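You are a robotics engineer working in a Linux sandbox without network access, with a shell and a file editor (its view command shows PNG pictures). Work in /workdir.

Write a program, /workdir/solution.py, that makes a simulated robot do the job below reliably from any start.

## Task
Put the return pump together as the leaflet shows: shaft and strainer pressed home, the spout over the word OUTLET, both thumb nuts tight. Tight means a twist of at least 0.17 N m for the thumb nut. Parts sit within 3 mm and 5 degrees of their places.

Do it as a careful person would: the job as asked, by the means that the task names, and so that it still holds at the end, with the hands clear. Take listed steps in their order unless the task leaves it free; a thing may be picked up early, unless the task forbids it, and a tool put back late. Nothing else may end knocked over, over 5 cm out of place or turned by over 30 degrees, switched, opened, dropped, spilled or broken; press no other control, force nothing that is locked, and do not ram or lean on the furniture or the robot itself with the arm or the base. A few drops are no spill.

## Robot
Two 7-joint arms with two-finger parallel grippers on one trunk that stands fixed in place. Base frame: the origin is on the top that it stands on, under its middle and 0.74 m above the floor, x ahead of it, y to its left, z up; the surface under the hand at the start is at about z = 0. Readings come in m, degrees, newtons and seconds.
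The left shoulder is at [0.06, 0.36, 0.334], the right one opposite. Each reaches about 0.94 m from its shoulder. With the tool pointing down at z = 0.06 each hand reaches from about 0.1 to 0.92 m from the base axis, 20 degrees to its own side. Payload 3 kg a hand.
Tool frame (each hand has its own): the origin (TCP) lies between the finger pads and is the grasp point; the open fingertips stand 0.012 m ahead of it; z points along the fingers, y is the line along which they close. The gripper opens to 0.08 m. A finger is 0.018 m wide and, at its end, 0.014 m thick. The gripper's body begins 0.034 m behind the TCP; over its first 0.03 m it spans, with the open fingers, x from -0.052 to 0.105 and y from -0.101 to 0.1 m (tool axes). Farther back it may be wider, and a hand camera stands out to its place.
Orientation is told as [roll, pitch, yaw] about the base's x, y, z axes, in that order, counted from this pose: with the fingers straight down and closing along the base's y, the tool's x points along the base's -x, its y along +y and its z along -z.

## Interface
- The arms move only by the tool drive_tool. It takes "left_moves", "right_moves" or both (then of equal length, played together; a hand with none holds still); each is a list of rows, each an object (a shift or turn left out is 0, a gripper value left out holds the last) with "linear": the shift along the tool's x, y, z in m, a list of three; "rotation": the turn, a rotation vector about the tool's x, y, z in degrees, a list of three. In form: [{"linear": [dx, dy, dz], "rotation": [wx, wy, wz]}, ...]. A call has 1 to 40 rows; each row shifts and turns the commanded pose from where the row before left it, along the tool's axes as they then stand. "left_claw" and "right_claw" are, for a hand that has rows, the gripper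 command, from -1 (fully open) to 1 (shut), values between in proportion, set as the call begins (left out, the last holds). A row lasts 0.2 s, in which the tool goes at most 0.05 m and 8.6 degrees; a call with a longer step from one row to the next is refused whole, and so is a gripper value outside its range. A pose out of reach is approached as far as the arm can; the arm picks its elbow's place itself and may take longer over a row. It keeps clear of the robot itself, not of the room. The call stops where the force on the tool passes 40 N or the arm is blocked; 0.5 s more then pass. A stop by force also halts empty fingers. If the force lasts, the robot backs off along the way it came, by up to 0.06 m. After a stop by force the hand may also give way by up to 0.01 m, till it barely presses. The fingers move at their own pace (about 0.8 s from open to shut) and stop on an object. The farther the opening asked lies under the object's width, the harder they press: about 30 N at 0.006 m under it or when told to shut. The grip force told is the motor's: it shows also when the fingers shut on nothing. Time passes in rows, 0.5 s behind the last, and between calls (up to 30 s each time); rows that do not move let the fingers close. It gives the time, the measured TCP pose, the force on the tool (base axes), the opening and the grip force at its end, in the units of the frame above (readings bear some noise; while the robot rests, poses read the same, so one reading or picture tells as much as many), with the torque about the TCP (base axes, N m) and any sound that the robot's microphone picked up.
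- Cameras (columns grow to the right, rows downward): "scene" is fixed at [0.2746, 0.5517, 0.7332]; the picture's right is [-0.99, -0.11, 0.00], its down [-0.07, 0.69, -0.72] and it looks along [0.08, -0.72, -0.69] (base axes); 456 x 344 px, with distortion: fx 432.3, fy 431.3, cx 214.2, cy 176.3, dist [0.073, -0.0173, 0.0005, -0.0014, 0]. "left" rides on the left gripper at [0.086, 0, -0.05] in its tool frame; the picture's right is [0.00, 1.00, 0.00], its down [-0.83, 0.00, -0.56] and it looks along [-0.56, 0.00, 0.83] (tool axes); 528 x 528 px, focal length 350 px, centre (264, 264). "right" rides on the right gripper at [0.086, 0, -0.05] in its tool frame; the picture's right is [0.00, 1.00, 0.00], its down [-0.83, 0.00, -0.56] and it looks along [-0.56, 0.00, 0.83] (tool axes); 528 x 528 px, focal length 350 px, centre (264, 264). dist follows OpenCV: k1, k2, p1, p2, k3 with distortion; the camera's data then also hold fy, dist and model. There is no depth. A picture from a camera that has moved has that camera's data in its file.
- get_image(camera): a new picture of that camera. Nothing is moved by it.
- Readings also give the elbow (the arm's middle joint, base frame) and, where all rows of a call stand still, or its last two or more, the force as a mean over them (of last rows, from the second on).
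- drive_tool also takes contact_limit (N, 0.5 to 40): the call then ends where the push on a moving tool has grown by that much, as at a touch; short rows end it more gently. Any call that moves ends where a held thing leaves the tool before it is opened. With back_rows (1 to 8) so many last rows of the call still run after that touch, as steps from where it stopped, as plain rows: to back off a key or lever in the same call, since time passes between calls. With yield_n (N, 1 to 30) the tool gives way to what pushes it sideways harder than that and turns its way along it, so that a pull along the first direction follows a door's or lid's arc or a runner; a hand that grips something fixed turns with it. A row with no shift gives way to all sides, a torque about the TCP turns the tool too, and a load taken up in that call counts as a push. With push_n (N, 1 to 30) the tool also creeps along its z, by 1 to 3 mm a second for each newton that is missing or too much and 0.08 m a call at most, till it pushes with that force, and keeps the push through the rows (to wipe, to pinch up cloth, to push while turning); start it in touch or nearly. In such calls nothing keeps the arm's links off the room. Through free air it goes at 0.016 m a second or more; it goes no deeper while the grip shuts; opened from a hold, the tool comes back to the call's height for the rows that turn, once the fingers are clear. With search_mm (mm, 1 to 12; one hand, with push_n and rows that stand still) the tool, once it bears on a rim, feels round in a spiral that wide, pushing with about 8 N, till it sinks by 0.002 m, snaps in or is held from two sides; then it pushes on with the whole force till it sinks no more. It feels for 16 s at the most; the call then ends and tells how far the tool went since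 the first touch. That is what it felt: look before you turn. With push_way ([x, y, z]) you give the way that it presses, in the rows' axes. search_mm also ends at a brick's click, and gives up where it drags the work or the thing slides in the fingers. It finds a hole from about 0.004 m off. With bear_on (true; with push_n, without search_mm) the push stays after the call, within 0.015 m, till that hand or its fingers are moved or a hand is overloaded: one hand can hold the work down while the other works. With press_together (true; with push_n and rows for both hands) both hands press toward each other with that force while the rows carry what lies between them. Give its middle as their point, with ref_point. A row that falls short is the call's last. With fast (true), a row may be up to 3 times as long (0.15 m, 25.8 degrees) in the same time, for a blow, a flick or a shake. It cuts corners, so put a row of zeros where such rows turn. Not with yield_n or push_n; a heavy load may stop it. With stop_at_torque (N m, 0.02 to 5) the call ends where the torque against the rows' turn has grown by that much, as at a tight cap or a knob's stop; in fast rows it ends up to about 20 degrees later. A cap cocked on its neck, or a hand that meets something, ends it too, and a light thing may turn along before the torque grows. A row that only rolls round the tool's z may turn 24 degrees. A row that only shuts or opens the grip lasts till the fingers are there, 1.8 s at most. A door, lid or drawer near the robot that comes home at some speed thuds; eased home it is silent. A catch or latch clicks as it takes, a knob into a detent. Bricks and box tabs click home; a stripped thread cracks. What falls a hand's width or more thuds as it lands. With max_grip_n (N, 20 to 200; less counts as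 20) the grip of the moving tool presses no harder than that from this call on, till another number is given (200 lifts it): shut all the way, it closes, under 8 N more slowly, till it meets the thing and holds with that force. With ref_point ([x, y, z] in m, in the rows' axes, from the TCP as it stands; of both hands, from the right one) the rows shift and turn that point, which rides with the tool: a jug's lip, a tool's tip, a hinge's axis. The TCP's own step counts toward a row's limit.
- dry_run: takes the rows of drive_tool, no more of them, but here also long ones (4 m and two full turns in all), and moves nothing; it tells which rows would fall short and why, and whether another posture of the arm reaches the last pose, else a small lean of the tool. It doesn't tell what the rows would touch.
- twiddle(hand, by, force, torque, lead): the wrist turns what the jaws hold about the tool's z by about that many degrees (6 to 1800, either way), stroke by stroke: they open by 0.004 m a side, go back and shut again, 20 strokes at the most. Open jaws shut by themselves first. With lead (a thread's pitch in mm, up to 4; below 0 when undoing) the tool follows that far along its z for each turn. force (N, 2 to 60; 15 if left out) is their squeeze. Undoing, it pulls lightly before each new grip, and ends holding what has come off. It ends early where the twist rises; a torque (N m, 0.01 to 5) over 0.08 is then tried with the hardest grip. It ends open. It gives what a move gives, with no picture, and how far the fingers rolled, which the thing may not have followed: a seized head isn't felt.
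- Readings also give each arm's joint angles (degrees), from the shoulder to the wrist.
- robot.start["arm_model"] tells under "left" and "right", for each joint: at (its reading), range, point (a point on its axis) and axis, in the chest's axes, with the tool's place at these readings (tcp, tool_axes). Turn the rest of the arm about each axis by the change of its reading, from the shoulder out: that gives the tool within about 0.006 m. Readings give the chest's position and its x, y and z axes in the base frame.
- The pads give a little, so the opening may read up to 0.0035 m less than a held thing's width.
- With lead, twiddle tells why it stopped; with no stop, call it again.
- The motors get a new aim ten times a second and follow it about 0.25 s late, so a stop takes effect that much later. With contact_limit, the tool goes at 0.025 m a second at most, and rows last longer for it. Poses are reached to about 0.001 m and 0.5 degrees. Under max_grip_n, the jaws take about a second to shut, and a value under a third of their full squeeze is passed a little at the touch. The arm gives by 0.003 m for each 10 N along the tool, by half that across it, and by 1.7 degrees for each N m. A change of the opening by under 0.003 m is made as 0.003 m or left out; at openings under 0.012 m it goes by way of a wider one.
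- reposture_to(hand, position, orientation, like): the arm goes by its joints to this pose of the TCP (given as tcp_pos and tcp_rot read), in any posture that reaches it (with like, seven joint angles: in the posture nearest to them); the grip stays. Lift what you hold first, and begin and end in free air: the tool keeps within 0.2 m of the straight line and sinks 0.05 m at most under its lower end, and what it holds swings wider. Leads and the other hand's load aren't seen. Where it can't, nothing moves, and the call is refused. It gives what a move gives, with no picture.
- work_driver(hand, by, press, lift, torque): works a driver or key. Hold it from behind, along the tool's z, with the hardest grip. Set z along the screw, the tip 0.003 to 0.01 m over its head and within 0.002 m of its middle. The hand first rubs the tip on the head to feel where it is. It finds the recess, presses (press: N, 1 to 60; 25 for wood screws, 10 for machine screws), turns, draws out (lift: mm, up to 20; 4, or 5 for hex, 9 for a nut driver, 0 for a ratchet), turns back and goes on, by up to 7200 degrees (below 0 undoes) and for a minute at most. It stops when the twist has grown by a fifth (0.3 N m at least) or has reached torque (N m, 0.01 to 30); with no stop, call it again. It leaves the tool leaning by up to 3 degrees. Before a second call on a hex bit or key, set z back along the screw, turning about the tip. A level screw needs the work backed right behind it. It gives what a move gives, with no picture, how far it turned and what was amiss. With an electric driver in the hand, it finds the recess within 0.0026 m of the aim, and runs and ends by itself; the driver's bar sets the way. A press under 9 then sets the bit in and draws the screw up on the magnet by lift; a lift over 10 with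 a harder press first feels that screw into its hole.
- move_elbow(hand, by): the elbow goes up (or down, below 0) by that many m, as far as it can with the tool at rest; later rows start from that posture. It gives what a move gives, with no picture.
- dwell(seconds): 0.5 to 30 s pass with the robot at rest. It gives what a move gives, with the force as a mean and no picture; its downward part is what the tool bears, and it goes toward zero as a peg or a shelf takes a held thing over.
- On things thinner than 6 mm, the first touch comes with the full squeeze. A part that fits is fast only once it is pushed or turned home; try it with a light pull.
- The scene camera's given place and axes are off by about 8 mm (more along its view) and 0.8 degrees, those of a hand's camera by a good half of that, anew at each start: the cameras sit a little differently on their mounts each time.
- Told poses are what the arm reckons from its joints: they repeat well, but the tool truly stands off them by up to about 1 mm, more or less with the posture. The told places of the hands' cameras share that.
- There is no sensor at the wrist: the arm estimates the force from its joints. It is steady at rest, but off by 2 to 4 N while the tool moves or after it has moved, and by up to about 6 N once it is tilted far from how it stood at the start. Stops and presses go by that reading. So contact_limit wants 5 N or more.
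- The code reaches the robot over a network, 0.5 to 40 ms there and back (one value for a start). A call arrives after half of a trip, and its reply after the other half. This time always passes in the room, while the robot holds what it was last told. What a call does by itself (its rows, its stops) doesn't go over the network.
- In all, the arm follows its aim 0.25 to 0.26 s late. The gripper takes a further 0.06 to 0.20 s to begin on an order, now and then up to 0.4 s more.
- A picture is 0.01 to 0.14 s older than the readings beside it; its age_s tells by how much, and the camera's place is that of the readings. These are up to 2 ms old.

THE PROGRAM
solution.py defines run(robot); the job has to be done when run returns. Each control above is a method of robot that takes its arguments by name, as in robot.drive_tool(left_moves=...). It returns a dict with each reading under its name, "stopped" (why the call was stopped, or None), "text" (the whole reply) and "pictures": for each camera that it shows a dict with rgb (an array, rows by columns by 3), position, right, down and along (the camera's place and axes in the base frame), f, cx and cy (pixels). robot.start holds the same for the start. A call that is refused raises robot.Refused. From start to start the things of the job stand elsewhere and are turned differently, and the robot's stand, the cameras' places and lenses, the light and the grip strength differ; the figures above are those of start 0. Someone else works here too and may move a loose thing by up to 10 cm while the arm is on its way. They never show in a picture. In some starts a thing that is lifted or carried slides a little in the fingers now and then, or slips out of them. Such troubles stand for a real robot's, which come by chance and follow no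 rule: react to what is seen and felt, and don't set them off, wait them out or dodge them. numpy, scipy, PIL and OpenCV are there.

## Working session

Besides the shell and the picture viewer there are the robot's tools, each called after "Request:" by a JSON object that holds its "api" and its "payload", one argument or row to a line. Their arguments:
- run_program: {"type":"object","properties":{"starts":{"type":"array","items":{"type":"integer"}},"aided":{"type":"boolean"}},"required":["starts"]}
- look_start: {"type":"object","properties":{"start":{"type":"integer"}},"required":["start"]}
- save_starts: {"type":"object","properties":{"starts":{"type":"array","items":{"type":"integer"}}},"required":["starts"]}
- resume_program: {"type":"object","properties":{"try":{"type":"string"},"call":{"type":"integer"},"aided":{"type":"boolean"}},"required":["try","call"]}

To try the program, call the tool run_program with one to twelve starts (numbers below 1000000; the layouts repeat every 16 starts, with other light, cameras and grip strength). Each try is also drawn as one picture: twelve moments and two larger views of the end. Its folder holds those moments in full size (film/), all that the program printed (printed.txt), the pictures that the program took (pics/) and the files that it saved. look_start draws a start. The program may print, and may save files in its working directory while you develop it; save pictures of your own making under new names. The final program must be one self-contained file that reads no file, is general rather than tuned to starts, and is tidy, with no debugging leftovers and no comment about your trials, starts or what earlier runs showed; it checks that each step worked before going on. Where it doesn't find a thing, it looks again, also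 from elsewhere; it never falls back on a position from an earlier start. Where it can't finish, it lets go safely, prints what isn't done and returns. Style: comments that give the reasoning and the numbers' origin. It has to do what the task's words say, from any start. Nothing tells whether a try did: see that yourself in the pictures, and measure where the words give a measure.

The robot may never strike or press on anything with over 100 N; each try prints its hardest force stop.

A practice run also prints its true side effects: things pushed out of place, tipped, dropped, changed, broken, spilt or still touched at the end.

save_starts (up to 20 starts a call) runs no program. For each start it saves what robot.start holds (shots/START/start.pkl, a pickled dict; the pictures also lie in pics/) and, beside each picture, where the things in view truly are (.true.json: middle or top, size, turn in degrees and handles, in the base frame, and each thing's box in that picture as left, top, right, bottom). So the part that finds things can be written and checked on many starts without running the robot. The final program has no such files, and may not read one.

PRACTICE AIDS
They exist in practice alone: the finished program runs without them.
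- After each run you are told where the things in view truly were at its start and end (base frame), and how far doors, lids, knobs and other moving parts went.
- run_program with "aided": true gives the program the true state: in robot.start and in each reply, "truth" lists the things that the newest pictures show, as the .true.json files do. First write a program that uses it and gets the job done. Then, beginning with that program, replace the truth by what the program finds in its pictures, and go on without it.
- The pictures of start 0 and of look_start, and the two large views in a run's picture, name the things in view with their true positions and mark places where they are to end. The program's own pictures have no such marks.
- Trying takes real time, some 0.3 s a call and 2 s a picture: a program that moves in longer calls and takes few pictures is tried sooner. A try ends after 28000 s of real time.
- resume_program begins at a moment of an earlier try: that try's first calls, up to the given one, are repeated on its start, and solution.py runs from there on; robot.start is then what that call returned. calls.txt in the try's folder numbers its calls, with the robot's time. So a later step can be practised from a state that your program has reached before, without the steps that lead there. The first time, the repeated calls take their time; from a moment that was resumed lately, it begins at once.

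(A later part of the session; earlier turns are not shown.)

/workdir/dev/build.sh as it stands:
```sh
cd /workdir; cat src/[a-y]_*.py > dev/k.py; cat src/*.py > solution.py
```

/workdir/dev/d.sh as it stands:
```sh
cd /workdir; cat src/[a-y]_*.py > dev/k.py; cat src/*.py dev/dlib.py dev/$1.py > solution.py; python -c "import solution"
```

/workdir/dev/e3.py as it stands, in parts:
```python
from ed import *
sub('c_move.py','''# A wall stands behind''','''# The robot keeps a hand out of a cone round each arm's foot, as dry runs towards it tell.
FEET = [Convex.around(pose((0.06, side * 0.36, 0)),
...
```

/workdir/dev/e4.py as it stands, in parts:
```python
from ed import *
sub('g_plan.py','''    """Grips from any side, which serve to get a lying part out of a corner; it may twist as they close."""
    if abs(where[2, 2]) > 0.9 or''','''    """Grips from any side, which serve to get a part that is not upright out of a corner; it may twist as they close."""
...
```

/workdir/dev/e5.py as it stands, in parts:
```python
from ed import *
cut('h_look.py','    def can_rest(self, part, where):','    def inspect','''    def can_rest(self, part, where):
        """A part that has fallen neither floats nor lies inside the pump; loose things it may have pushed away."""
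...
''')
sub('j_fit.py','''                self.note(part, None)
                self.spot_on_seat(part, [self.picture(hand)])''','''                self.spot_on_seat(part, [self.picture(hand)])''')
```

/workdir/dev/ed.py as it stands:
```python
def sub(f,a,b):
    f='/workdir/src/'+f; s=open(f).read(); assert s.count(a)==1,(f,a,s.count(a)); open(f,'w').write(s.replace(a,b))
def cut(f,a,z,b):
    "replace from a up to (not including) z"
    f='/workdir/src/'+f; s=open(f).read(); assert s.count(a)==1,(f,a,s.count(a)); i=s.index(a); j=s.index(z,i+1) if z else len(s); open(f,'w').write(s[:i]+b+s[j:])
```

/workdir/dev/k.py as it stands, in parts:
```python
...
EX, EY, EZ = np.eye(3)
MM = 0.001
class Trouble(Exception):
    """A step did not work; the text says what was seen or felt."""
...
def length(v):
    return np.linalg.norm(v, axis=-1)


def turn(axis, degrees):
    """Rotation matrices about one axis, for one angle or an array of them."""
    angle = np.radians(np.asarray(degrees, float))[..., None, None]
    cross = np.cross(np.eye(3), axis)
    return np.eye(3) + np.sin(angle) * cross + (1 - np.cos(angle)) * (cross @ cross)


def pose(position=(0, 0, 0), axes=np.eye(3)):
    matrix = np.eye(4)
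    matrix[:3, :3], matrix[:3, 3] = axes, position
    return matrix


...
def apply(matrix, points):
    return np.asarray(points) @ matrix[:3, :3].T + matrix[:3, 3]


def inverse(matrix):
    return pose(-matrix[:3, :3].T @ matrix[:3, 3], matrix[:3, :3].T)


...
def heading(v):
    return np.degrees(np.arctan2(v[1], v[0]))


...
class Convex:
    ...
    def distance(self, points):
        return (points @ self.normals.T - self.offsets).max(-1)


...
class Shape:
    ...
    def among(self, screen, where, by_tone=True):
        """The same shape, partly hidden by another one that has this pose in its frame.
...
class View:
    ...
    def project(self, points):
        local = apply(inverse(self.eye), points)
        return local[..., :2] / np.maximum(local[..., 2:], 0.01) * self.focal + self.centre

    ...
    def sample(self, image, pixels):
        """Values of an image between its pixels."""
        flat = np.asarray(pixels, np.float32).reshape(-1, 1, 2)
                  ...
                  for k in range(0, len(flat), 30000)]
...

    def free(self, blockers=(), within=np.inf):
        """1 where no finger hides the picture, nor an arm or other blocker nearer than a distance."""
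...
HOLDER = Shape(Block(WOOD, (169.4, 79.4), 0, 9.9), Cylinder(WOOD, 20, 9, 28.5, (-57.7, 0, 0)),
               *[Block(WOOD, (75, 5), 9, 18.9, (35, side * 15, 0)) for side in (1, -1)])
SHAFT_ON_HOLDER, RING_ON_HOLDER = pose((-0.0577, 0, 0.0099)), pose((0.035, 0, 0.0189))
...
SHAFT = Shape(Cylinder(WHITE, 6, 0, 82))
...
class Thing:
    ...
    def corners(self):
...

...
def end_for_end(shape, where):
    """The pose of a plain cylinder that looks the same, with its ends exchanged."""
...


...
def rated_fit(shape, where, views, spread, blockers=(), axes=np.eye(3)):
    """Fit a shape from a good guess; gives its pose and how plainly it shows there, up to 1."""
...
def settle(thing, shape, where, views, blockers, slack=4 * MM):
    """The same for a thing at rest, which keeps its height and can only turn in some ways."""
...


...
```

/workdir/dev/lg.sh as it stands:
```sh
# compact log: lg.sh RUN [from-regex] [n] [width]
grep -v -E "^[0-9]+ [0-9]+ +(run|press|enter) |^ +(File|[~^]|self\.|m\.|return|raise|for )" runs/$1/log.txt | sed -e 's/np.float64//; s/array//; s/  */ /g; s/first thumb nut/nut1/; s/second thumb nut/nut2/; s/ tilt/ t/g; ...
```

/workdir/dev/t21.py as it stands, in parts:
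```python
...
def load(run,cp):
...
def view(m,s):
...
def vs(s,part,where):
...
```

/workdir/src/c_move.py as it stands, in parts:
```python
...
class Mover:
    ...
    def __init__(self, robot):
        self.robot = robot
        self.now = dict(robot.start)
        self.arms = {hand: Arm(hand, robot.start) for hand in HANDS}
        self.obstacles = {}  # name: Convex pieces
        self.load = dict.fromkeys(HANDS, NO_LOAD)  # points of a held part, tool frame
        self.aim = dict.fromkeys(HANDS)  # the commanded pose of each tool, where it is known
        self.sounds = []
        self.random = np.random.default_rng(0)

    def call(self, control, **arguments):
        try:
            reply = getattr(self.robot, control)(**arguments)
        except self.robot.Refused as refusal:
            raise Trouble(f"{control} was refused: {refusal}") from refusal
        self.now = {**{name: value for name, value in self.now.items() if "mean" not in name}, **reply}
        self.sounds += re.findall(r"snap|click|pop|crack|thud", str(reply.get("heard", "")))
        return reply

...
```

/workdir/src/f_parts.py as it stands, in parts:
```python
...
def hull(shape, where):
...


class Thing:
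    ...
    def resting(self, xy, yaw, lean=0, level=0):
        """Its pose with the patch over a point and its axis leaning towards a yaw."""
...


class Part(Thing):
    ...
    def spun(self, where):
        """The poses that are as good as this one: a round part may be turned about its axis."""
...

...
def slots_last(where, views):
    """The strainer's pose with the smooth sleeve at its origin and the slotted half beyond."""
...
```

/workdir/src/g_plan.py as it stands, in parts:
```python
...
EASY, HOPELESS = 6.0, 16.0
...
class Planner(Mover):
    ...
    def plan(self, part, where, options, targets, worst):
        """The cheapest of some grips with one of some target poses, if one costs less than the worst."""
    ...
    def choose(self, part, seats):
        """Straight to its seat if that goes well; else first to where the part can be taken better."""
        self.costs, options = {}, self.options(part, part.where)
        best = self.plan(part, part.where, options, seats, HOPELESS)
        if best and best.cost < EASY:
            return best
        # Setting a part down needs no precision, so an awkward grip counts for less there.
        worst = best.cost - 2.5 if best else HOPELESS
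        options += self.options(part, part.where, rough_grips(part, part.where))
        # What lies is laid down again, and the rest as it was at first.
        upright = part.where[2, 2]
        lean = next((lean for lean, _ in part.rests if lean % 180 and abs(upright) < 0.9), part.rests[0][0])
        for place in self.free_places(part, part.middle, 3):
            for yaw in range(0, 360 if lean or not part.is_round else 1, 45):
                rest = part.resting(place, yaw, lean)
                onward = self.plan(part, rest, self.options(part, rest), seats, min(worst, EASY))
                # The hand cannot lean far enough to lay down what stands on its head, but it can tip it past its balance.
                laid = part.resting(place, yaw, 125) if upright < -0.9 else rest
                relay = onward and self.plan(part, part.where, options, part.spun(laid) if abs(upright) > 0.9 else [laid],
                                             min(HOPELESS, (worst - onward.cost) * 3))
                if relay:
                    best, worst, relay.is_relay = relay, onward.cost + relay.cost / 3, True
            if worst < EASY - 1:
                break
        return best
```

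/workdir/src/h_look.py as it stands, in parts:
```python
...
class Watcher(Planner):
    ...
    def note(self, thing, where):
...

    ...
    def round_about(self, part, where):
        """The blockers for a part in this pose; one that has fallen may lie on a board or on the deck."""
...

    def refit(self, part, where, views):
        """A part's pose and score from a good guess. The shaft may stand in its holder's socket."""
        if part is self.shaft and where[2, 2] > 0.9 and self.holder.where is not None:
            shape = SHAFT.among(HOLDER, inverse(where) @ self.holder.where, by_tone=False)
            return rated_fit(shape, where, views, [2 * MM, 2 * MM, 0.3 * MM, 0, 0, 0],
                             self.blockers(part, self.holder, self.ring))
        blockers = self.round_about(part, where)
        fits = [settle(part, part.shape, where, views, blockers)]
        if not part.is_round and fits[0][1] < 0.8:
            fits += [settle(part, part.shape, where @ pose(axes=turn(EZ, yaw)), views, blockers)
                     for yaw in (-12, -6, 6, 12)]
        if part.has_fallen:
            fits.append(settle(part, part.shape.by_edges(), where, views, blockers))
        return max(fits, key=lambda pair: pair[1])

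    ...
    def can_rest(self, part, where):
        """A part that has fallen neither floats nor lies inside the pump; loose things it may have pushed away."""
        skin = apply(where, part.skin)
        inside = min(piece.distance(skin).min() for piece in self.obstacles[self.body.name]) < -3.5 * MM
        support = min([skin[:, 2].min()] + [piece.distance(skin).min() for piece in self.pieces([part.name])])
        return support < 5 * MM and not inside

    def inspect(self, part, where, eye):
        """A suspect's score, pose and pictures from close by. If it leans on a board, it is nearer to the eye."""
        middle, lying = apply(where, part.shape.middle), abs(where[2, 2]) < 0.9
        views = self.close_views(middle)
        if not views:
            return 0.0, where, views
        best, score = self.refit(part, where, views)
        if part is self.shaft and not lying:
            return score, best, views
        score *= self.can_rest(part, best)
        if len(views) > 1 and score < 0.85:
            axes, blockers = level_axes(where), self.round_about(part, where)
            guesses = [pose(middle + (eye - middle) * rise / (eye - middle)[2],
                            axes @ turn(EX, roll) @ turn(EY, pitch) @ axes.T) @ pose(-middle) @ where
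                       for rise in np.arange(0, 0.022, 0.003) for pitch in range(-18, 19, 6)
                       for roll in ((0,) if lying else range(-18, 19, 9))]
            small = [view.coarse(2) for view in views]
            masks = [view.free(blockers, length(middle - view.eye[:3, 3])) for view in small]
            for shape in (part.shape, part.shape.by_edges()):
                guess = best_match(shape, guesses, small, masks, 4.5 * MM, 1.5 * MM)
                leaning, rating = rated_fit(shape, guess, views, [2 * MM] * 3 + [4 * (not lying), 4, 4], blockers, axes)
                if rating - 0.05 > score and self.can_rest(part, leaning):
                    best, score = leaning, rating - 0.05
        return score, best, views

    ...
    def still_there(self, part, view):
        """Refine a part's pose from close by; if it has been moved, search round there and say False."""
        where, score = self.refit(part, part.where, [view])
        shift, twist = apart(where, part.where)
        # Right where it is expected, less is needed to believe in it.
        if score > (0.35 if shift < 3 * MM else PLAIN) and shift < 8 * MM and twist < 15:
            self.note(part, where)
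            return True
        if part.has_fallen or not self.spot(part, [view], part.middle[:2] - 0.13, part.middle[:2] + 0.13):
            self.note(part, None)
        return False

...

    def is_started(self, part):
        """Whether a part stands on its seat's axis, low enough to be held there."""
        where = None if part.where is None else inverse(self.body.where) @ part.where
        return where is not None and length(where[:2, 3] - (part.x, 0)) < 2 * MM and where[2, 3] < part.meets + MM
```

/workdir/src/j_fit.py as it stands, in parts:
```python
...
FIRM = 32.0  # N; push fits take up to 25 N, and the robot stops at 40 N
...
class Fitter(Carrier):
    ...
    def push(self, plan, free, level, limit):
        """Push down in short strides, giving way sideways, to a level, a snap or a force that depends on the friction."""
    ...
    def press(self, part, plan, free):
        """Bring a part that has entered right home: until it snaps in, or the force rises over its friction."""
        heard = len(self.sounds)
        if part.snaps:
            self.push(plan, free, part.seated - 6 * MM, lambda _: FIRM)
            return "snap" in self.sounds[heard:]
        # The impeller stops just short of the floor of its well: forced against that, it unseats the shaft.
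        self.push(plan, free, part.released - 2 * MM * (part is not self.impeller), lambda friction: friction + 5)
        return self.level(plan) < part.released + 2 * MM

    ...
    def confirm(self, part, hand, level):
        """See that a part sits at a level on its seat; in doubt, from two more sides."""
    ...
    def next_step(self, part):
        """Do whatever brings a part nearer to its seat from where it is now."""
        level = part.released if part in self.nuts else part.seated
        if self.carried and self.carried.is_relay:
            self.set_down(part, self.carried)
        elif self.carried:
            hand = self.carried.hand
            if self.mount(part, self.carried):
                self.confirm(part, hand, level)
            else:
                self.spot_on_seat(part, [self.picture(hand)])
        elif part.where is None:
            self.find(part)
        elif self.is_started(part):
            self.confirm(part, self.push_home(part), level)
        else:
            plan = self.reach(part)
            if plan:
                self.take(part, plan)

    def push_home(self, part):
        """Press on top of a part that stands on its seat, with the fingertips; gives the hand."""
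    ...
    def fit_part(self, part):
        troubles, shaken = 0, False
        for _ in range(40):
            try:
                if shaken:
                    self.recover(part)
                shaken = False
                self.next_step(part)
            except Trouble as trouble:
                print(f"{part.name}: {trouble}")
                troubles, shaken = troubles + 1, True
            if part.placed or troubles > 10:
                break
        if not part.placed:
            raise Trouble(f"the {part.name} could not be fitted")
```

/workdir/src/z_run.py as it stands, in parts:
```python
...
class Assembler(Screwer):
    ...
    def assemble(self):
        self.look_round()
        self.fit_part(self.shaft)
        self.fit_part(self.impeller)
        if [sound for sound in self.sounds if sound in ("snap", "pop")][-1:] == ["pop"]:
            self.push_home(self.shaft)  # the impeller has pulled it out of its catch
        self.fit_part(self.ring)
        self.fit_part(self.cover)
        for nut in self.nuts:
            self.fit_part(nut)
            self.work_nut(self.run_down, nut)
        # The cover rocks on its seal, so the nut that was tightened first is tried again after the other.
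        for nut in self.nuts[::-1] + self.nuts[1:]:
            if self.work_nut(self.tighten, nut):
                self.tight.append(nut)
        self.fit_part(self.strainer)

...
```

```bash
cd /workdir/dev && cat > p1.py <<'EOF'
from ed import *
cut('h_look.py','''        if part is self.shaft and where[2, 2] > 0.9 and self.holder.where is not None:''','''        blockers = self.round_about(part, where)
        fits = [settle(''','''        if part is self.shaft and where[2, 2] > 0.9 and self.holder.where is not None:
            return self.refit_in_socket(where, views)
''')
sub('h_look.py','''    def refit(self, part, where, views):
        """A part's pose and score from a good guess. The shaft may stand in its holder's socket."""
''','''    def refit_in_socket(self, where, views):
        """The shaft stands straight in its holder's socket; once jolted, it leans there by up to 4 degrees."""
        shape = SHAFT.among(HOLDER, inverse(where) @ self.holder.where, by_tone=False)
        blockers = self.blockers(self.shaft, self.holder, self.ring)
        best = rated_fit(shape, where, views, [2 * MM, 2 * MM, 0.3 * MM, 0, 0, 0], blockers)
        for yaw in range(0, 360 * (best[1] < 0.85), 30):
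            guess = pose(where[:3, 3], turn(turn(EZ, yaw) @ EX, 4) @ turn(EZ, heading(where[:3, 0])))
            leaning, score = rated_fit(shape, guess, views, [MM, MM, 0.3 * MM, 1, 1, 0], blockers)
            best = max(best, (leaning, score - 0.1), key=lambda pair: pair[1])
        return best

    def refit(self, part, where, views):
        """A part's pose and score from a good guess."""
''')
cut('h_look.py','''        inside = min(piece.distance(skin).min() for piece in self.obstacles[self.body.name])''','''    def inspect(''','''        gaps = {name: min(piece.distance(skin).min() for piece in pieces) for name, pieces in self.obstacles.items()}
        if part is self.shaft and gaps.get(self.holder.name, 0) < -1.5 * MM:
            return False  # the holder's rails and edges look just like the shaft lying along them
        return min(skin[:, 2].min(), *gaps.values()) < 5 * MM and gaps[self.body.name] > -3.5 * MM

''')
EOF
python p1.py && sh build.sh && cat > t40.py <<'EOF'
from t21 import *
for run in sys.argv[1:]:
    S=pickle.load(open(run+'/shots.pkl','rb')); E=pickle.load(open(run+'/events.pkl','rb'))
    m=load(run,'look'); part=m.shaft; part.has_fallen=True
    g=m.holder.where@SHAFT_ON_HOLDER; m.note(part,None)
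    for k in range(18,min(len(S),38)):
        v=view(m,S[k])
        if v.sample(v.free(),v.project(apply(g,SHAFT.middle)[None]))[0]==0: continue
        t=time.time(); w,sc=m.refit(part,g,[v]); out=f'{k} {sc:.2f} {vs(S[k],part,w)} {time.time()-t:.1f}s'
        if k+1<len(S):
            w,sc=m.refit(part,w,[v,view(m,S[k+1])]); out+=f' | 2 views {sc:.2f} {vs(S[k],part,w)}'
        print(out)
EOF
python t40.py ../runs/049_start7 ../runs/049_start9
```

```text
18 0.96 err [ 1.2 -0.   0.5] tilt 0.0/0 0.0s | 2 views 0.96 err [ 0.9 -0.   0.5] tilt 0.0/0
19 0.96 err [ 0.8 -0.   0.5] tilt 0.0/0 0.0s | 2 views 0.66 err [-0.7 -0.3  0.5] tilt 0.0/0
20 0.56 err [0.4 0.6 0.6] tilt 4.0/4 0.2s | 2 views 0.72 err [-0.1  0.7  0.7] tilt 4.0/4
21 0.67 err [2.4 2.6 0.6] tilt 4.1/4 0.2s | 2 views 0.64 err [0.5 1.2 0.7] tilt 4.2/4
22 0.64 err [-0.4  3.7  0.5] tilt 0.0/4 0.2s | 2 views 0.62 err [0.  2.6 0.5] tilt 0.0/4
23 0.27 err [2.7 4.  0.6] tilt 4.1/4 0.2s | 2 views 0.71 err [-0.3  1.   0.6] tilt 3.9/4
24 0.59 err [-1.4  1.2  0.6] tilt 4.0/4 0.2s | 2 views 0.70 err [0.6 0.9 0.6] tilt 4.1/4
25 0.74 err [0.9 4.4 0.5] tilt 0.0/4 0.2s | 2 views 0.76 err [0.8 1.7 0.7] tilt 4.2/4
26 0.81 err [0.6 1.5 0.6] tilt 3.7/4 0.2s | 2 views 0.92 err [0.2 0.6 0.6] tilt 3.7/4
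27 0.81 err [1.4 0.9 0.6] tilt 4.1/4 0.2s | 2 views 0.86 err [-0.4  0.6  0.6] tilt 4.1/4
28 0.74 err [0.4 1.2 0.7] tilt 4.3/4 0.2s | 2 views 0.74 err [0.6 1.5 0.7] tilt 4.3/4
29 0.60 err [-0.5  3.4  0.5] tilt 0.0/4 0.2s | 2 views 0.60 err [0.5 1.3 0.6] tilt 4.0/4
30 0.45 err [2.9 3.8 0.6] tilt 4.2/4 0.2s | 2 views 0.72 err [-0.1  0.9  0.6] tilt 4.0/4
31 0.70 err [0.  0.9 0.6] tilt 3.9/4 0.2s | 2 views 0.77 err [0.7 0.7 0.6] tilt 3.9/4
32 0.62 err [0.4 0.4 0.6] tilt 4.1/4 0.2s | 2 views 0.69 err [0.4 0.3 0.6] tilt 4.1/4
33 0.60 err [0.4 0.4 0.6] tilt 4.3/4 0.2s | 2 views 0.83 err [0.6 0.6 0.7] tilt 4.3/4
34 0.84 err [0.4 0.6 0.6] tilt 4.3/4 0.2s | 2 views 0.85 err [1.2 0.8 0.6] tilt 4.3/4
35 0.64 err [-0.4  3.3  0.5] tilt 0.0/4 0.2s | 2 views 0.75 err [1.  0.9 0.6] tilt 4.1/4
36 0.84 err [0.5 0.8 0.6] tilt 4.1/4 0.2s | 2 views 0.93 err [0.4 0.8 0.7] tilt 4.1/4
37 0.85 err [0.4 1.1 0.6] tilt 4.1/4 0.2s | 2 views 0.95 err [0.5 1.3 0.6] tilt 4.1/4
18 0.96 err [0.3 2.1 0.2] tilt 0.0/0 0.0s | 2 views 0.94 err [0.6 2.  0.2] tilt 0.0/0
19 0.95 err [0.3 1.7 0.2] tilt 0.0/0 0.0s | 2 views 0.71 err [0.1 1.7 0.2] tilt 0.0/0
20 0.61 err [1.  1.1 0.3] tilt 3.9/4 0.1s | 2 views 0.84 err [0.9 1.2 0.3] tilt 3.9/4
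21 0.87 err [0.8 1.3 0.3] tilt 4.3/4 0.2s | 2 views 0.88 err [0.8 1.2 0.3] tilt 4.3/4
22 0.71 err [0.9 1.  0.3] tilt 3.9/4 0.2s | 2 views 0.78 err [0.9 1.  0.3] tilt 3.9/4
23 0.64 err [0.8 1.1 0.3] tilt 3.7/4 0.2s | 2 views 0.77 err [1.  1.1 0.3] tilt 3.7/4
24 0.72 err [0.9 1.2 0.3] tilt 4.0/4 0.2s | 2 views 0.85 err [0.9 1.3 0.3] tilt 4.0/4
25 0.80 err [0.8 1.1 0.3] tilt 4.1/4 0.2s | 2 views 0.91 err [0.7 1.  0.3] tilt 4.1/4
28 0.63 err [0.1 0.  0.3] tilt 4.1/4 0.2s | 2 views 0.65 err [1.  1.8 0.3] tilt 4.1/4
29 0.46 err [0.9 1.1 0.3] tilt 4.0/4 0.2s | 2 views 0.61 err [1.  1.1 0.3] tilt 4.0/4
30 0.59 err [1.1 1.1 0.3] tilt 3.9/4 0.2s | 2 views 0.76 err [1.1 1.3 0.3] tilt 3.9/4
31 0.77 err [1.  1.3 0.3] tilt 4.4/4 0.2s | 2 views 0.87 err [0.9 1.4 0.3] tilt 4.4/4
32 0.81 err [0.6 1.4 0.3] tilt 4.4/4 0.2s | 2 views 0.77 err [0.8 1.5 0.2] tilt 4.4/4
33 0.52 err [1.  1.1 0.3] tilt 4.1/4 0.2s | 2 views 0.75 err [1.  1.3 0.3] tilt 4.1/4
34 0.77 err [0.9 1.3 0.3] tilt 4.4/4 0.2s | 2 views 0.82 err [0.8 1.3 0.3] tilt 4.4/4
35 0.65 err [0.9 1.1 0.3] tilt 3.9/4 0.2s | 2 views 0.76 err [0.8 1.2 0.3] tilt 3.9/4
37 0.95 err [1.1 2.  0.2] tilt 0.0/0 0.0s | 2 views 0.91 err [1.4 2.3 0.2] tilt 0.0/0
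```

```bash
cd /workdir && sh dev/lg.sh 048_start12 "CHECKPOINT 0" 60 180; grep -n "PRESS False" -B24 runs/048_start12/log.txt | cut -c1-130
```

```text
137 226 CHECKPOINT 0 cpu 37
137 226 PLAN impeller [120.3 223.2 32.5] ((2.3), 'right', 'tilt', 30, 'camera down', 'w', 38, '', '', ([289.8, -19.3, 43.7]))
142 234 refit impeller 0.41 est [120.1 225.1 32.7] t 0.0 | err [ 0.9 -2.1 0.3] t 0 z [0.0, 0.066] shot 23
146 236 refit impeller 0.37 est [120.2 225.3 33. ] t 0.0 | err [ 0.8 -2.3 0. ] t 0 z [0.0, 0.066] shot 24
148 243 shut right 0.0372 [119.8 225. 65.8]
153 248 shut right 0.0 [120.1 224.8 149.3]
153 248 DROPPED impeller [120.1 224.8 149.3]
153 248 TAKE gap 0.0
153 248 TROUBLE impeller test drop ['take', 'take', 'take', 'withdraw', 'glide', 'line', 'drive']
164 270 onpump impeller 1 0.0 [ 0. 0. -0.] est [289.8 -19.3 75.7] t 0.0 | err [-168.8 242.3 -42.7] t 0 z [0.0, 0.066] shot 25
164 270 suspect est [121.2 223.1 32.5] t 0.0 | err [-0.2 -0.1 0.5] t 0 z [0.0, 0.066] shot 25
179 300 refit impeller 0.83 est [121. 225. 33.1] t 0.0 | err [ 0. -2. -0.1] t 0 z [0.0, 0.066] shot 27
179 300 INSPECT impeller 0.83 est [121. 225. 33.1] t 0.0 | err [ 0. -2. -0.1] t 0 z [0.0, 0.066] shot 27
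179 300 PLAN impeller [121. 225. 33.1] ((2.6), 'right', 'tilt', 30, 'camera down', 'w', 38, '', '', ([289.8, -19.3, 43.7]))
185 312 refit impeller 0.82 est [121. 225.2 33.3] t 0.0 | err [-0. -2.2 -0.3] t 0 z [0.0, 0.066] shot 28
189 314 refit impeller 0.72 est [121.2 224.8 33.5] t 0.0 | err [-0.2 -1.8 -0.5] t 0 z [0.0, 0.066] shot 29
191 320 shut right 0.0368 [121.4 225.2 66.1]
194 323 TAKE gap 0.0368
209 341 inhand 1 0.69 est [290.8 -19. 157.1] t 1.7 | err [ 0.2 -1. -0.1] t 1 z [0.123, 0.19] moved(tool) [ 1. -0.4 -0.8] [-0.2 1.5 0.1] pump [ 0.9 0.5 -0.2] shot 30
213 347 ! enter right [291.4 -19.6 174.8] F ('inst', [-0.7, -0.7, 4.3]) T -0.06 gap 0.0368 stopped in row 7 (right hand): the force on the tool changed by as much as was asked; the
219 355 ENTER True aside [0. 0.] F [-1.8 -2.2 12.5] level 108.2 off [1.4 0.4]
227 370 PRESS False level 92.1
228 373 ! right [293.2 -20.9 157.2] F ('inst', [0.5, -0.5, 1.9]) T 0.02 gap 0.0358 pop 
229 374 ! right [293.2 -20.9 157.2] F [0.29, -0.24, 2.02] T 0.02 gap 0.0468 snap 
232 376 onpump impeller 1 0.67 [-1. -1.7 2.9] est [290.1 -19.5 128.5] t 4.1 | err [ 0.9 -1.5 -0.5] t 4 z [0.093, 0.163] shot 31
237 390 ! right [290.9 -18.5 173.2] F ('inst', [2.0, -0.7, 3.1]) T 0.08 gap 0.012 stopped in row 7 (right hand): the force on the tool changed by as much as was asked; the 
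262 432 PRESS True level 41.7
265 436 onpump impeller 1 0.99 [-0.2 0.1 -0.1] est [289.8 -19.2 75.6] t 0.2 | err [ 0.2 -0.8 -1.6] t 1 z [0.041, 0.108] shot 33
265 436 CHECKPOINT 1 cpu 52
265 436 PLAN seal ring [255.8 188.6 21.4] ((2.6), 'right', 'tilt', 0, 'camera up', 'w', 5, '', '', ([289.8, -19.3, 113.9]))
269 449 refit seal ring 0.97 est [255.8 189.8 21.4] t 0.0 | err [ 0.2 -1.8 -0.4] t 0 z [0.019, 0.023] shot 34
273 452 refit seal ring 0.98 est [255.8 189.4 21.3] t 0.0 | err [ 0.2 -1.4 -0.3] t 0 z [0.019, 0.023] shot 35
275 458 shut right 0.0048 [270.5 210.8 28.8]
278 461 TAKE gap 0.0048
281 464 ! right [311.6 32.1 156.1] F ('inst', [0.8, -0.4, 1.9]) T 0.02 gap 0.0128 thud 
282 465 shut right 0.0 [311.6 32.1 156.1]
282 465 DROPPED seal ring [311.6 32.1 156.1]
282 465 TROUBLE seal ring test drop ['mount', 'carry', 'go', 'travel', 'leg', 'glide', 'line', 'drive']
285 468 onpump seal ring 1 0.53 [-0. -0. -0.1] est [289.8 -19.2 86.8] t 0.2 | err [-26.8 131.2 -79.8] t 169 z [-0.002, 0.017] shot 36
285 468 suspect est [259.6 117.2 2.2] t 0.0 | err [ 3.4 -5.2 4.8] t 169 z [-0.002, 0.017] shot 36
291 474 refit seal ring 0.6 est [260.4 118.6 2.1] t 0.0 | err [ 2.6 -6.6 4.9] t 169 z [-0.002, 0.017] shot 38
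291 474 INSPECT seal ring 0.95 est [262.4 114. 8. ] t 10.7 | err [ 0.6 -2. -1. ] t 169 z [-0.002, 0.017] shot 38
291 474 PLAN seal ring [262.4 114. 8. ] ((3.2), 'right', 'tilt', 15, 'camera up', 'w', 5, '', '', ([289.8, -19.3, 113.9]))
294 487 refit seal ring 1.0 est [262.5 113.6 8. ] t 10.7 | err [ 0.5 -1.6 -1. ] t 169 z [-0.002, 0.017] shot 39
294 487 refit nut1 0.92 est [176.4 57.6 12.5] t 90.7 | err [-0.4 -1.6 0.5] t 90 z [0.0, 0.025] shot 39
298 490 refit seal ring 0.99 est [262.3 113.6 8. ] t 10.7 | err [ 0.7 -1.6 -1. ] t 169 z [-0.002, 0.017] shot 40
300 496 shut right 0.0048 [238.8 122.3 17.6]
303 500 TAKE gap 0.0048
310 506 inhand 1 0.85 est [289.2 -18.8 127.4] t 0.4 | err [-0.2 -1.2 -0.4] t 179 z [0.125, 0.13] moved(tool) [-0.6 0.3 0.4] [-0. -0.5 -0. ] pump [ 0.4 0.4 -0.2] shot 41
314 512 ENTER True aside [0. 0.] F [ 0.2 -0.3 0.1] level 112.9 off [ 0.4 -0.4]
319 516 onpump seal ring 1 0.96 [ 0.5 -0.1 0.7] est [289.7 -19.7 87.6] no truth shot 42
319 516 CHECKPOINT 2 cpu 74
319 516 PLAN cover [ 236. -504.9 20.7] ((2.0), 'right', 'tilt', 45, 'camera up', 'w', 29, '', '', ([289.8, -19.3, 88.9]))
323 525 refit cover 0.94 est [ 236.6 -505. 20.9] no truth shot 43
327 527 refit cover 0.94 est [ 236.4 -505.1 21.4] no truth shot 44
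329 533 shut right 0.0278 [ 246.1 -517.6 41.5]
334 538 shut right 0.0 [ 245.9 -517.7 135.8]
334 538 DROPPED cover [ 245.9 -517.7 135.8]
334 538 TAKE gap 0.0
334 538 TROUBLE cover test drop ['take', 'take', 'take', 'withdraw', 'glide', 'line', 'drive']
48-185 312   refit impeller 0.82 est [121.  225.2  33.3] tilt 0.0 | true-est [-0.  -2.2 -0.3] tilt 0 z [0.0, 0.066] shot 28
49-189 314   refit impeller 0.72 est [121.2 224.8  33.5] tilt 0.0 | true-est [-0.2 -1.8 -0.5] tilt 0 z [0.0, 0.066] shot 29
50-191 320   shut right 0.0368 [121.4 225.2  66.1]
51-194 323   TAKE gap 0.0368
52-209 341   inhand 1 0.69 est [290.8 -19.  157.1] tilt 1.7 | true-est [ 0.2 -1.  -0.1] tilt 1 z [0.123, 0.19] moved(tool) [ 1.  -
53-210 342      enter right [290.6 -19.2 189.4] F ('inst', [-0.5, 0.0, 1.6]) T 0.03 gap 0.0368   
54-211 345      enter right [290.3 -19.3 181.6] F [0.46, -0.15, 2.11] T -0.02 gap 0.0368   
55-212 346      enter right [291.3 -19.4 181.1] F ('inst', [0.2, -0.5, 2.0]) T -0.04 gap 0.0368   
56-213 347     ! enter right [291.4 -19.6 174.8] F ('inst', [-0.7, -0.7, 4.3]) T -0.06 gap 0.0368 stopped in row 7 (right hand): t
57-214 349      enter right [291.4 -19.6 174.8] F [-0.69, -0.75, 4.13] T -0.06 gap 0.0368   
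58-215 350      enter right [291.5 -19.6 174.8] F [-1.02, -1.03, 6.87] T -0.07 gap 0.0368   
59-216 351      enter right [291.7 -19.6 174.8] F [-1.44, -1.34, 9.73] T -0.06 gap 0.0368   
60-217 353      enter right [291.9 -19.5 174.7] F [-1.89, -1.76, 12.5] T -0.06 gap 0.0368   
61-218 354      enter right [291.7 -19.4 174.4] F [-1.07, -2.08, 14.1] T -0.07 gap 0.0368   
62-219 355      enter right [292.2 -19.2 173.6] F [-1.36, -2.32, 14.56] T -0.03 gap 0.0368   
63-219 355   ENTER True aside [0. 0.] F [-1.8 -2.2 12.5] level 108.2 off [1.4 0.4]
64-220 357      press right [292.1 -19.2 169.7] F [-0.85, -2.36, 17.18] T 0.07 gap 0.0368   
65-221 360      press right [293.7 -19.9 168.2] F [-0.09, -2.75, 23.27] T 0.01 gap 0.0368   
66-222 362      press right [293.3 -19.7 164.5] F [-0.03, -3.89, 23.97] T 0.03 gap 0.0368   
67-223 363      press right [293.5 -19.8 162.8] F [-0.35, -2.87, 28.9] T 0.05 gap 0.0366   
68-224 365      press right [293.7 -19.6 162.3] F [-1.33, -2.72, 33.04] T 0.07 gap 0.0366   
69-225 367      press right [293.2 -20.4 158.9] F [-0.86, -4.89, 28.85] T 0.04 gap 0.0358   
70-226 368      press right [293.2 -21.  157.9] F [-1.11, -4.62, 32.67] T 0.01 gap 0.0358   
71-227 370      press right [293.2 -20.8 157.5] F [-1.7, -4.77, 35.55] T 0.03 gap 0.0358   
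72:227 370   PRESS False level 92.1
```

```bash
cd /workdir/dev && cat > p2.py <<'EOF'
from ed import *
cut('h_look.py','''        for yaw in range(0, 360 * (best[1] < 0.85), 30):''','''    def refit(self''','''        if best[1] < 0.85:
            for yaw, lean in [(0, 0)] + [(yaw, 4) for yaw in range(0, 360, 30)]:
                guess = pose(where[:3, 3], turn(turn(EZ, yaw) @ EX, lean) @ turn(EZ, heading(where[:3, 0])))
                leaning, score = rated_fit(shape, guess, views, [MM, MM, 0.3 * MM, 1, 1, 0], blockers)
                best = max(best, (leaning, score - 0.1), key=lambda pair: pair[1])
        return best

''')
cut('h_look.py','''    def is_started(self, part):''',None,'''    def is_on_seat(self, part):
        """Whether a part stands on its seat's axis, either way up, and low enough to be held there."""
        where = inverse(self.body.where) @ part.where
        return length(where[:2, 3] - (part.x, 0)) < 2 * MM and part.corners[:, 2].min() < part.meets + 2 * MM


''')
sub('h_look.py','''        where, score = self.refit(part, part.where, [view])
        shift, twist''','''        if self.is_on_seat(part):
            return True
        where, score = self.refit(part, part.where, [view])
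        shift, twist''')
sub('c_move.py','''        self.sounds = []
''','''        self.sounds = []  # of catches: "snap" as one takes, "pop" as it lets go
''')
sub('c_move.py','r"snap|click|pop|crack|thud"','"snap|pop"')
sub('j_fit.py','''        heard = len(self.sounds)
        if part.snaps:
            self.push(plan, free, part.seated - 6 * MM, lambda _: FIRM)
            return "snap" in self.sounds[heard:]
''','''        if part.snaps:
            self.push(plan, free, part.seated - 6 * MM, lambda _: FIRM)
            return self.sounds[-1:] == ["snap"]
''')
sub('j_fit.py','''        elif self.is_started(part):
            self.confirm(part, self.push_home(part), level)
''','''        elif self.is_on_seat(part) and part.where[2, 2] > 0:
            hand = self.push_home(part)
            if part.snaps and self.sounds[-1:] != ["snap"]:
                # The shaft's ends look alike, but only one of them catches.
                self.note(part, end_for_end(part.shape, part.where))
                raise Trouble("it does not snap in, so it is to be turned end for end")
            self.confirm(part, hand, level)
''')
sub('j_fit.py','''        troubles, shaken = 0, False
''','''        troubles, shaken, self.sounds = 0, False, []
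''')
sub('z_run.py','''        if [sound for sound in self.sounds if sound in ("snap", "pop")][-1:] == ["pop"]:''','''        if self.sounds[-1:] == ["pop"]:''')
cut('g_plan.py','''                # The hand cannot lean far enough to lay down''','''                if relay:''','''                relay = onward and self.plan_relay(part, options, [rest], min(HOPELESS, (worst - onward.cost) * 3))
''')
EOF
echo; sed -n '/def choose/,$p' ../src/g_plan.py
```

```text
    def choose(self, part, seats):
        """Straight to its seat if that goes well; else first to where the part can be taken better."""
        self.costs, options = {}, self.options(part, part.where)
        best = self.plan(part, part.where, options, seats, HOPELESS)
        if best and best.cost < EASY:
            return best
        # Setting a part down needs no precision, so an awkward grip counts for less there.
        worst = best.cost - 2.5 if best else HOPELESS
        options += self.options(part, part.where, rough_grips(part, part.where))
        # What lies is laid down again, and the rest as it was at first.
        upright = part.where[2, 2]
        lean = next((lean for lean, _ in part.rests if lean % 180 and abs(upright) < 0.9), part.rests[0][0])
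        for place in self.free_places(part, part.middle, 3):
            for yaw in range(0, 360 if lean or not part.is_round else 1, 45):
                rest = part.resting(place, yaw, lean)
                onward = self.plan(part, rest, self.options(part, rest), seats, min(worst, EASY))
                # The hand cannot lean far enough to lay down what stands on its head, but it can tip it past its balance.
                laid = part.resting(place, yaw, 125) if upright < -0.9 else rest
                relay = onward and self.plan(part, part.where, options, part.spun(laid) if abs(upright) > 0.9 else [laid],
                                             min(HOPELESS, (worst - onward.cost) * 3))
                if relay:
                    best, worst, relay.is_relay = relay, onward.cost + relay.cost / 3, True
            if worst < EASY - 1:
                break
        return best
```

```bash
cd /workdir/dev && python - <<'EOF'
s=open('p2.py').read()
s=s[:s.index("cut('g_plan.py'")]
s+='''
cut('g_plan.py',"""                # The hand cannot lean far enough to lay down""","""                if relay:""","""                # A hand cannot lean enough to lay down what stands on its head, but it can tip it past its balance.
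                laid = part.resting(place, yaw, 125) if upright < -0.9 else rest
                targets = part.spun(laid) if abs(upright) > 0.9 else [laid]
                relay = onward and self.plan(part, part.where, options, targets,
                                             min(HOPELESS, (worst - onward.cost) * 3))
""")
sub('h_look.py',"""            self.obstacles[thing.name], thing.last_seen = hull(thing.shape, where), thing.middle
""","""            self.obstacles[thing.name] = hull(thing.shape, where)
            thing.last_seen, thing.last_axis = thing.middle, where[:3, 2]
""")
sub('f_parts.py',"""        self.where = self.last_seen = None
""","""        self.where, self.last_seen, self.last_axis = None, None, EZ
""")
sub('h_look.py',"""            where = slots_last(where, views)
""","""            where = slots_last(where, views)
        if part is self.shaft and where[2, 2] < 0.9 and where[:3, 2] @ part.last_axis < 0:
            where = end_for_end(SHAFT, where)  # its ends look alike, but it most likely points as it did before
""")
'''
open('p2.py','w').write(s)
EOF
python p2.py && sh d.sh x10 && grep -n "is_started" ../src/*.py dlib.py
```

```text
(no output)
```

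Request:
{"api": "run_program", "payload": {
  "starts": [0,7,9,4],
  "aided": true
}}

```text
start 0: the program ran to its end; ended at 343 s after 223 calls; force stops 0; side effects: none; picture: runs/050_start0/film.png
truly, at the start (base frame, m): impeller middle [0.296, 0.044, 0.033], turned -42.0 degrees; orange seal ring middle [0.145, 0.077, 0.021], turned -74.0 degrees; blue pump cover middle [0.142, -0.193, 0.021], turned 61.0 degrees; ceramic shaft middle [0.119, 0.166, 0.051], turned -74.0 degrees; thumb nut middle [0.285, -0.353, 0.013], turned 62.0 degrees; thumb nut middle [0.237, -0.427, 0.013], turned 158.0 degrees; intake strainer middle [0.447, -0.345, 0.018], turned 138.0 degrees; leaflet middle [0.577, -0.037, 0.133], turned -106.0 degrees
truly, at the end (base frame, m): impeller middle [0.296, 0.044, 0.033], turned -42.0 degrees; orange seal ring middle [0.145, 0.076, 0.021], turned -74.0 degrees; blue pump cover middle [0.142, -0.193, 0.021], turned 61.0 degrees; ceramic shaft middle [0.29, -0.12, 0.071], turned -48.0 degrees; thumb nut middle [0.285, -0.353, 0.013], turned 62.0 degrees; intake strainer middle [0.447, -0.345, 0.018], turned 138.0 degrees; leaflet middle [0.577, -0.037, 0.133], turned -106.0 degrees; pump parts holder middle [0.135, 0.11, 0.014], turned -74.0 degrees
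shaft: test drop
True ['snap']

start 7: the program ran to its end; ended at 1932 s after 1220 calls; force stops 0; side effects: none; picture: runs/050_start7/film.png
truly, at the start (base frame, m): impeller middle [0.28, 0.238, 0.033], turned 44.0 degrees; orange seal ring middle [0.373, 0.315, 0.021], turned -104.0 degrees; blue pump cover middle [0.19, -0.033, 0.021], turned -95.0 degrees; ceramic shaft middle [0.396, 0.405, 0.051], turned -104.0 degrees; thumb nut middle [0.25, -0.134, 0.013], turned 48.0 degrees; thumb nut middle [0.162, 0.083, 0.013], turned 65.0 degrees; intake strainer middle [0.28, -0.051, 0.018], turned -111.0 degrees; leaflet middle [0.518, 0.004, 0.133], turned -73.0 degrees; pump parts holder middle [0.382, 0.349, 0.014], turned -104.0 degrees
truly, at the end (base frame, m): impeller middle [0.28, 0.238, 0.033], turned 44.0 degrees; orange seal ring middle [0.357, -0.248, 0.021], turned -138.0 degrees; blue pump cover middle [0.19, -0.033, 0.021], turned -95.0 degrees; thumb nut middle [0.25, -0.134, 0.013], turned 48.0 degrees; pump parts holder middle [0.387, -0.222, 0.014], turned -151.0 degrees; leaflet middle [0.525, 0.006, 0.133], turned -74.0 degrees
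shaft: test drop
shaft: no grip on it is in reach
shaft: no grip on it is in reach
shaft: the fingers did not get hold of it
shaft: the fingers did not get hold of it
shaft: the fingers did not get hold of it
shaft: the fingers did not get hold of it
shaft: the fingers did not get hold of it
shaft: the fingers did not get hold of it
shaft: the fingers did not get hold of it
shaft: the fingers did not get hold of it
FAILED Trouble('the shaft could not be fitted')
False []

start 9: the program ran to its end; ended at 305 s after 192 calls; force stops 0; side effects: none; picture: runs/050_start9/film.png
truly, at the start (base frame, m): impeller middle [0.118, -0.134, 0.033], turned 90.0 degrees; orange seal ring middle [0.166, 0.077, 0.021], turned -77.0 degrees; blue pump cover middle [0.287, -0.634, 0.021], turned -84.0 degrees; ceramic shaft middle [0.144, 0.168, 0.051], turned -77.0 degrees; thumb nut middle [0.423, -0.126, 0.013], turned -90.0 degrees; thumb nut middle [0.24, -0.372, 0.013], turned -4.0 degrees; intake strainer middle [0.372, -0.494, 0.018], turned 12.0 degrees; leaflet middle [0.653, -0.169, 0.133], turned -100.0 degrees
truly, at the end (base frame, m): impeller middle [0.118, -0.134, 0.033], turned 90.0 degrees; orange seal ring middle [0.166, 0.077, 0.021], turned -77.0 degrees; blue pump cover middle [0.287, -0.634, 0.021], turned -84.0 degrees; ceramic shaft middle [0.288, -0.215, 0.071], turned 159.0 degrees; thumb nut middle [0.423, -0.126, 0.013], turned -90.0 degrees; thumb nut middle [0.24, -0.372, 0.013], turned -4.0 degrees; intake strainer middle [0.372, -0.494, 0.018], turned 12.0 degrees; leaflet middle [0.653, -0.169, 0.133], turned -100.0 degrees
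shaft: test drop
FAILED ValueError('max() iterable argument is empty')
False []

start 4: the program ran to its end; ended at 793 s after 362 calls; force stops 0; side effects: none; picture: runs/050_start4/film.png
truly, at the start (base frame, m): impeller middle [0.221, 0.069, 0.033], turned -158.0 degrees; orange seal ring middle [0.128, 0.135, 0.021], turned -83.0 degrees; blue pump cover middle [0.144, -0.094, 0.021], turned 12.0 degrees; ceramic shaft middle [0.118, 0.227, 0.051], turned -83.0 degrees; thumb nut middle [0.203, -0.211, 0.013], turned 101.0 degrees; thumb nut middle [0.216, -0.279, 0.013], turned 35.0 degrees; intake strainer middle [0.35, -0.424, 0.018], turned 14.0 degrees; leaflet middle [0.65, -0.04, 0.133], turned -82.0 degrees
truly, at the end (base frame, m): impeller middle [0.221, 0.069, 0.033], turned -158.0 degrees; orange seal ring middle [0.128, 0.135, 0.021], turned -83.0 degrees; blue pump cover middle [0.144, -0.094, 0.021], turned 12.0 degrees; ceramic shaft middle [0.144, 0.271, 0.01], turned 142.0 degrees; thumb nut middle [0.203, -0.211, 0.013], turned 101.0 degrees; thumb nut middle [0.216, -0.279, 0.013], turned 35.0 degrees; intake strainer middle [0.35, -0.424, 0.018], turned 14.0 degrees; pump parts holder middle [0.124, 0.17, 0.014], turned -83.0 degrees
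shaft: test drop
shaft: no grip on it is in reach
shaft: no grip on it is in reach
shaft: no grip on it is in reach
shaft: no grip on it is in reach
shaft: no grip on it is in reach
shaft: no grip on it is in reach
shaft: no grip on it is in reach
shaft: no grip on it is in reach
shaft: no grip on it is in reach
shaft: no grip on it is in reach
FAILED Trouble('the shaft could not be fitted')
False []
```

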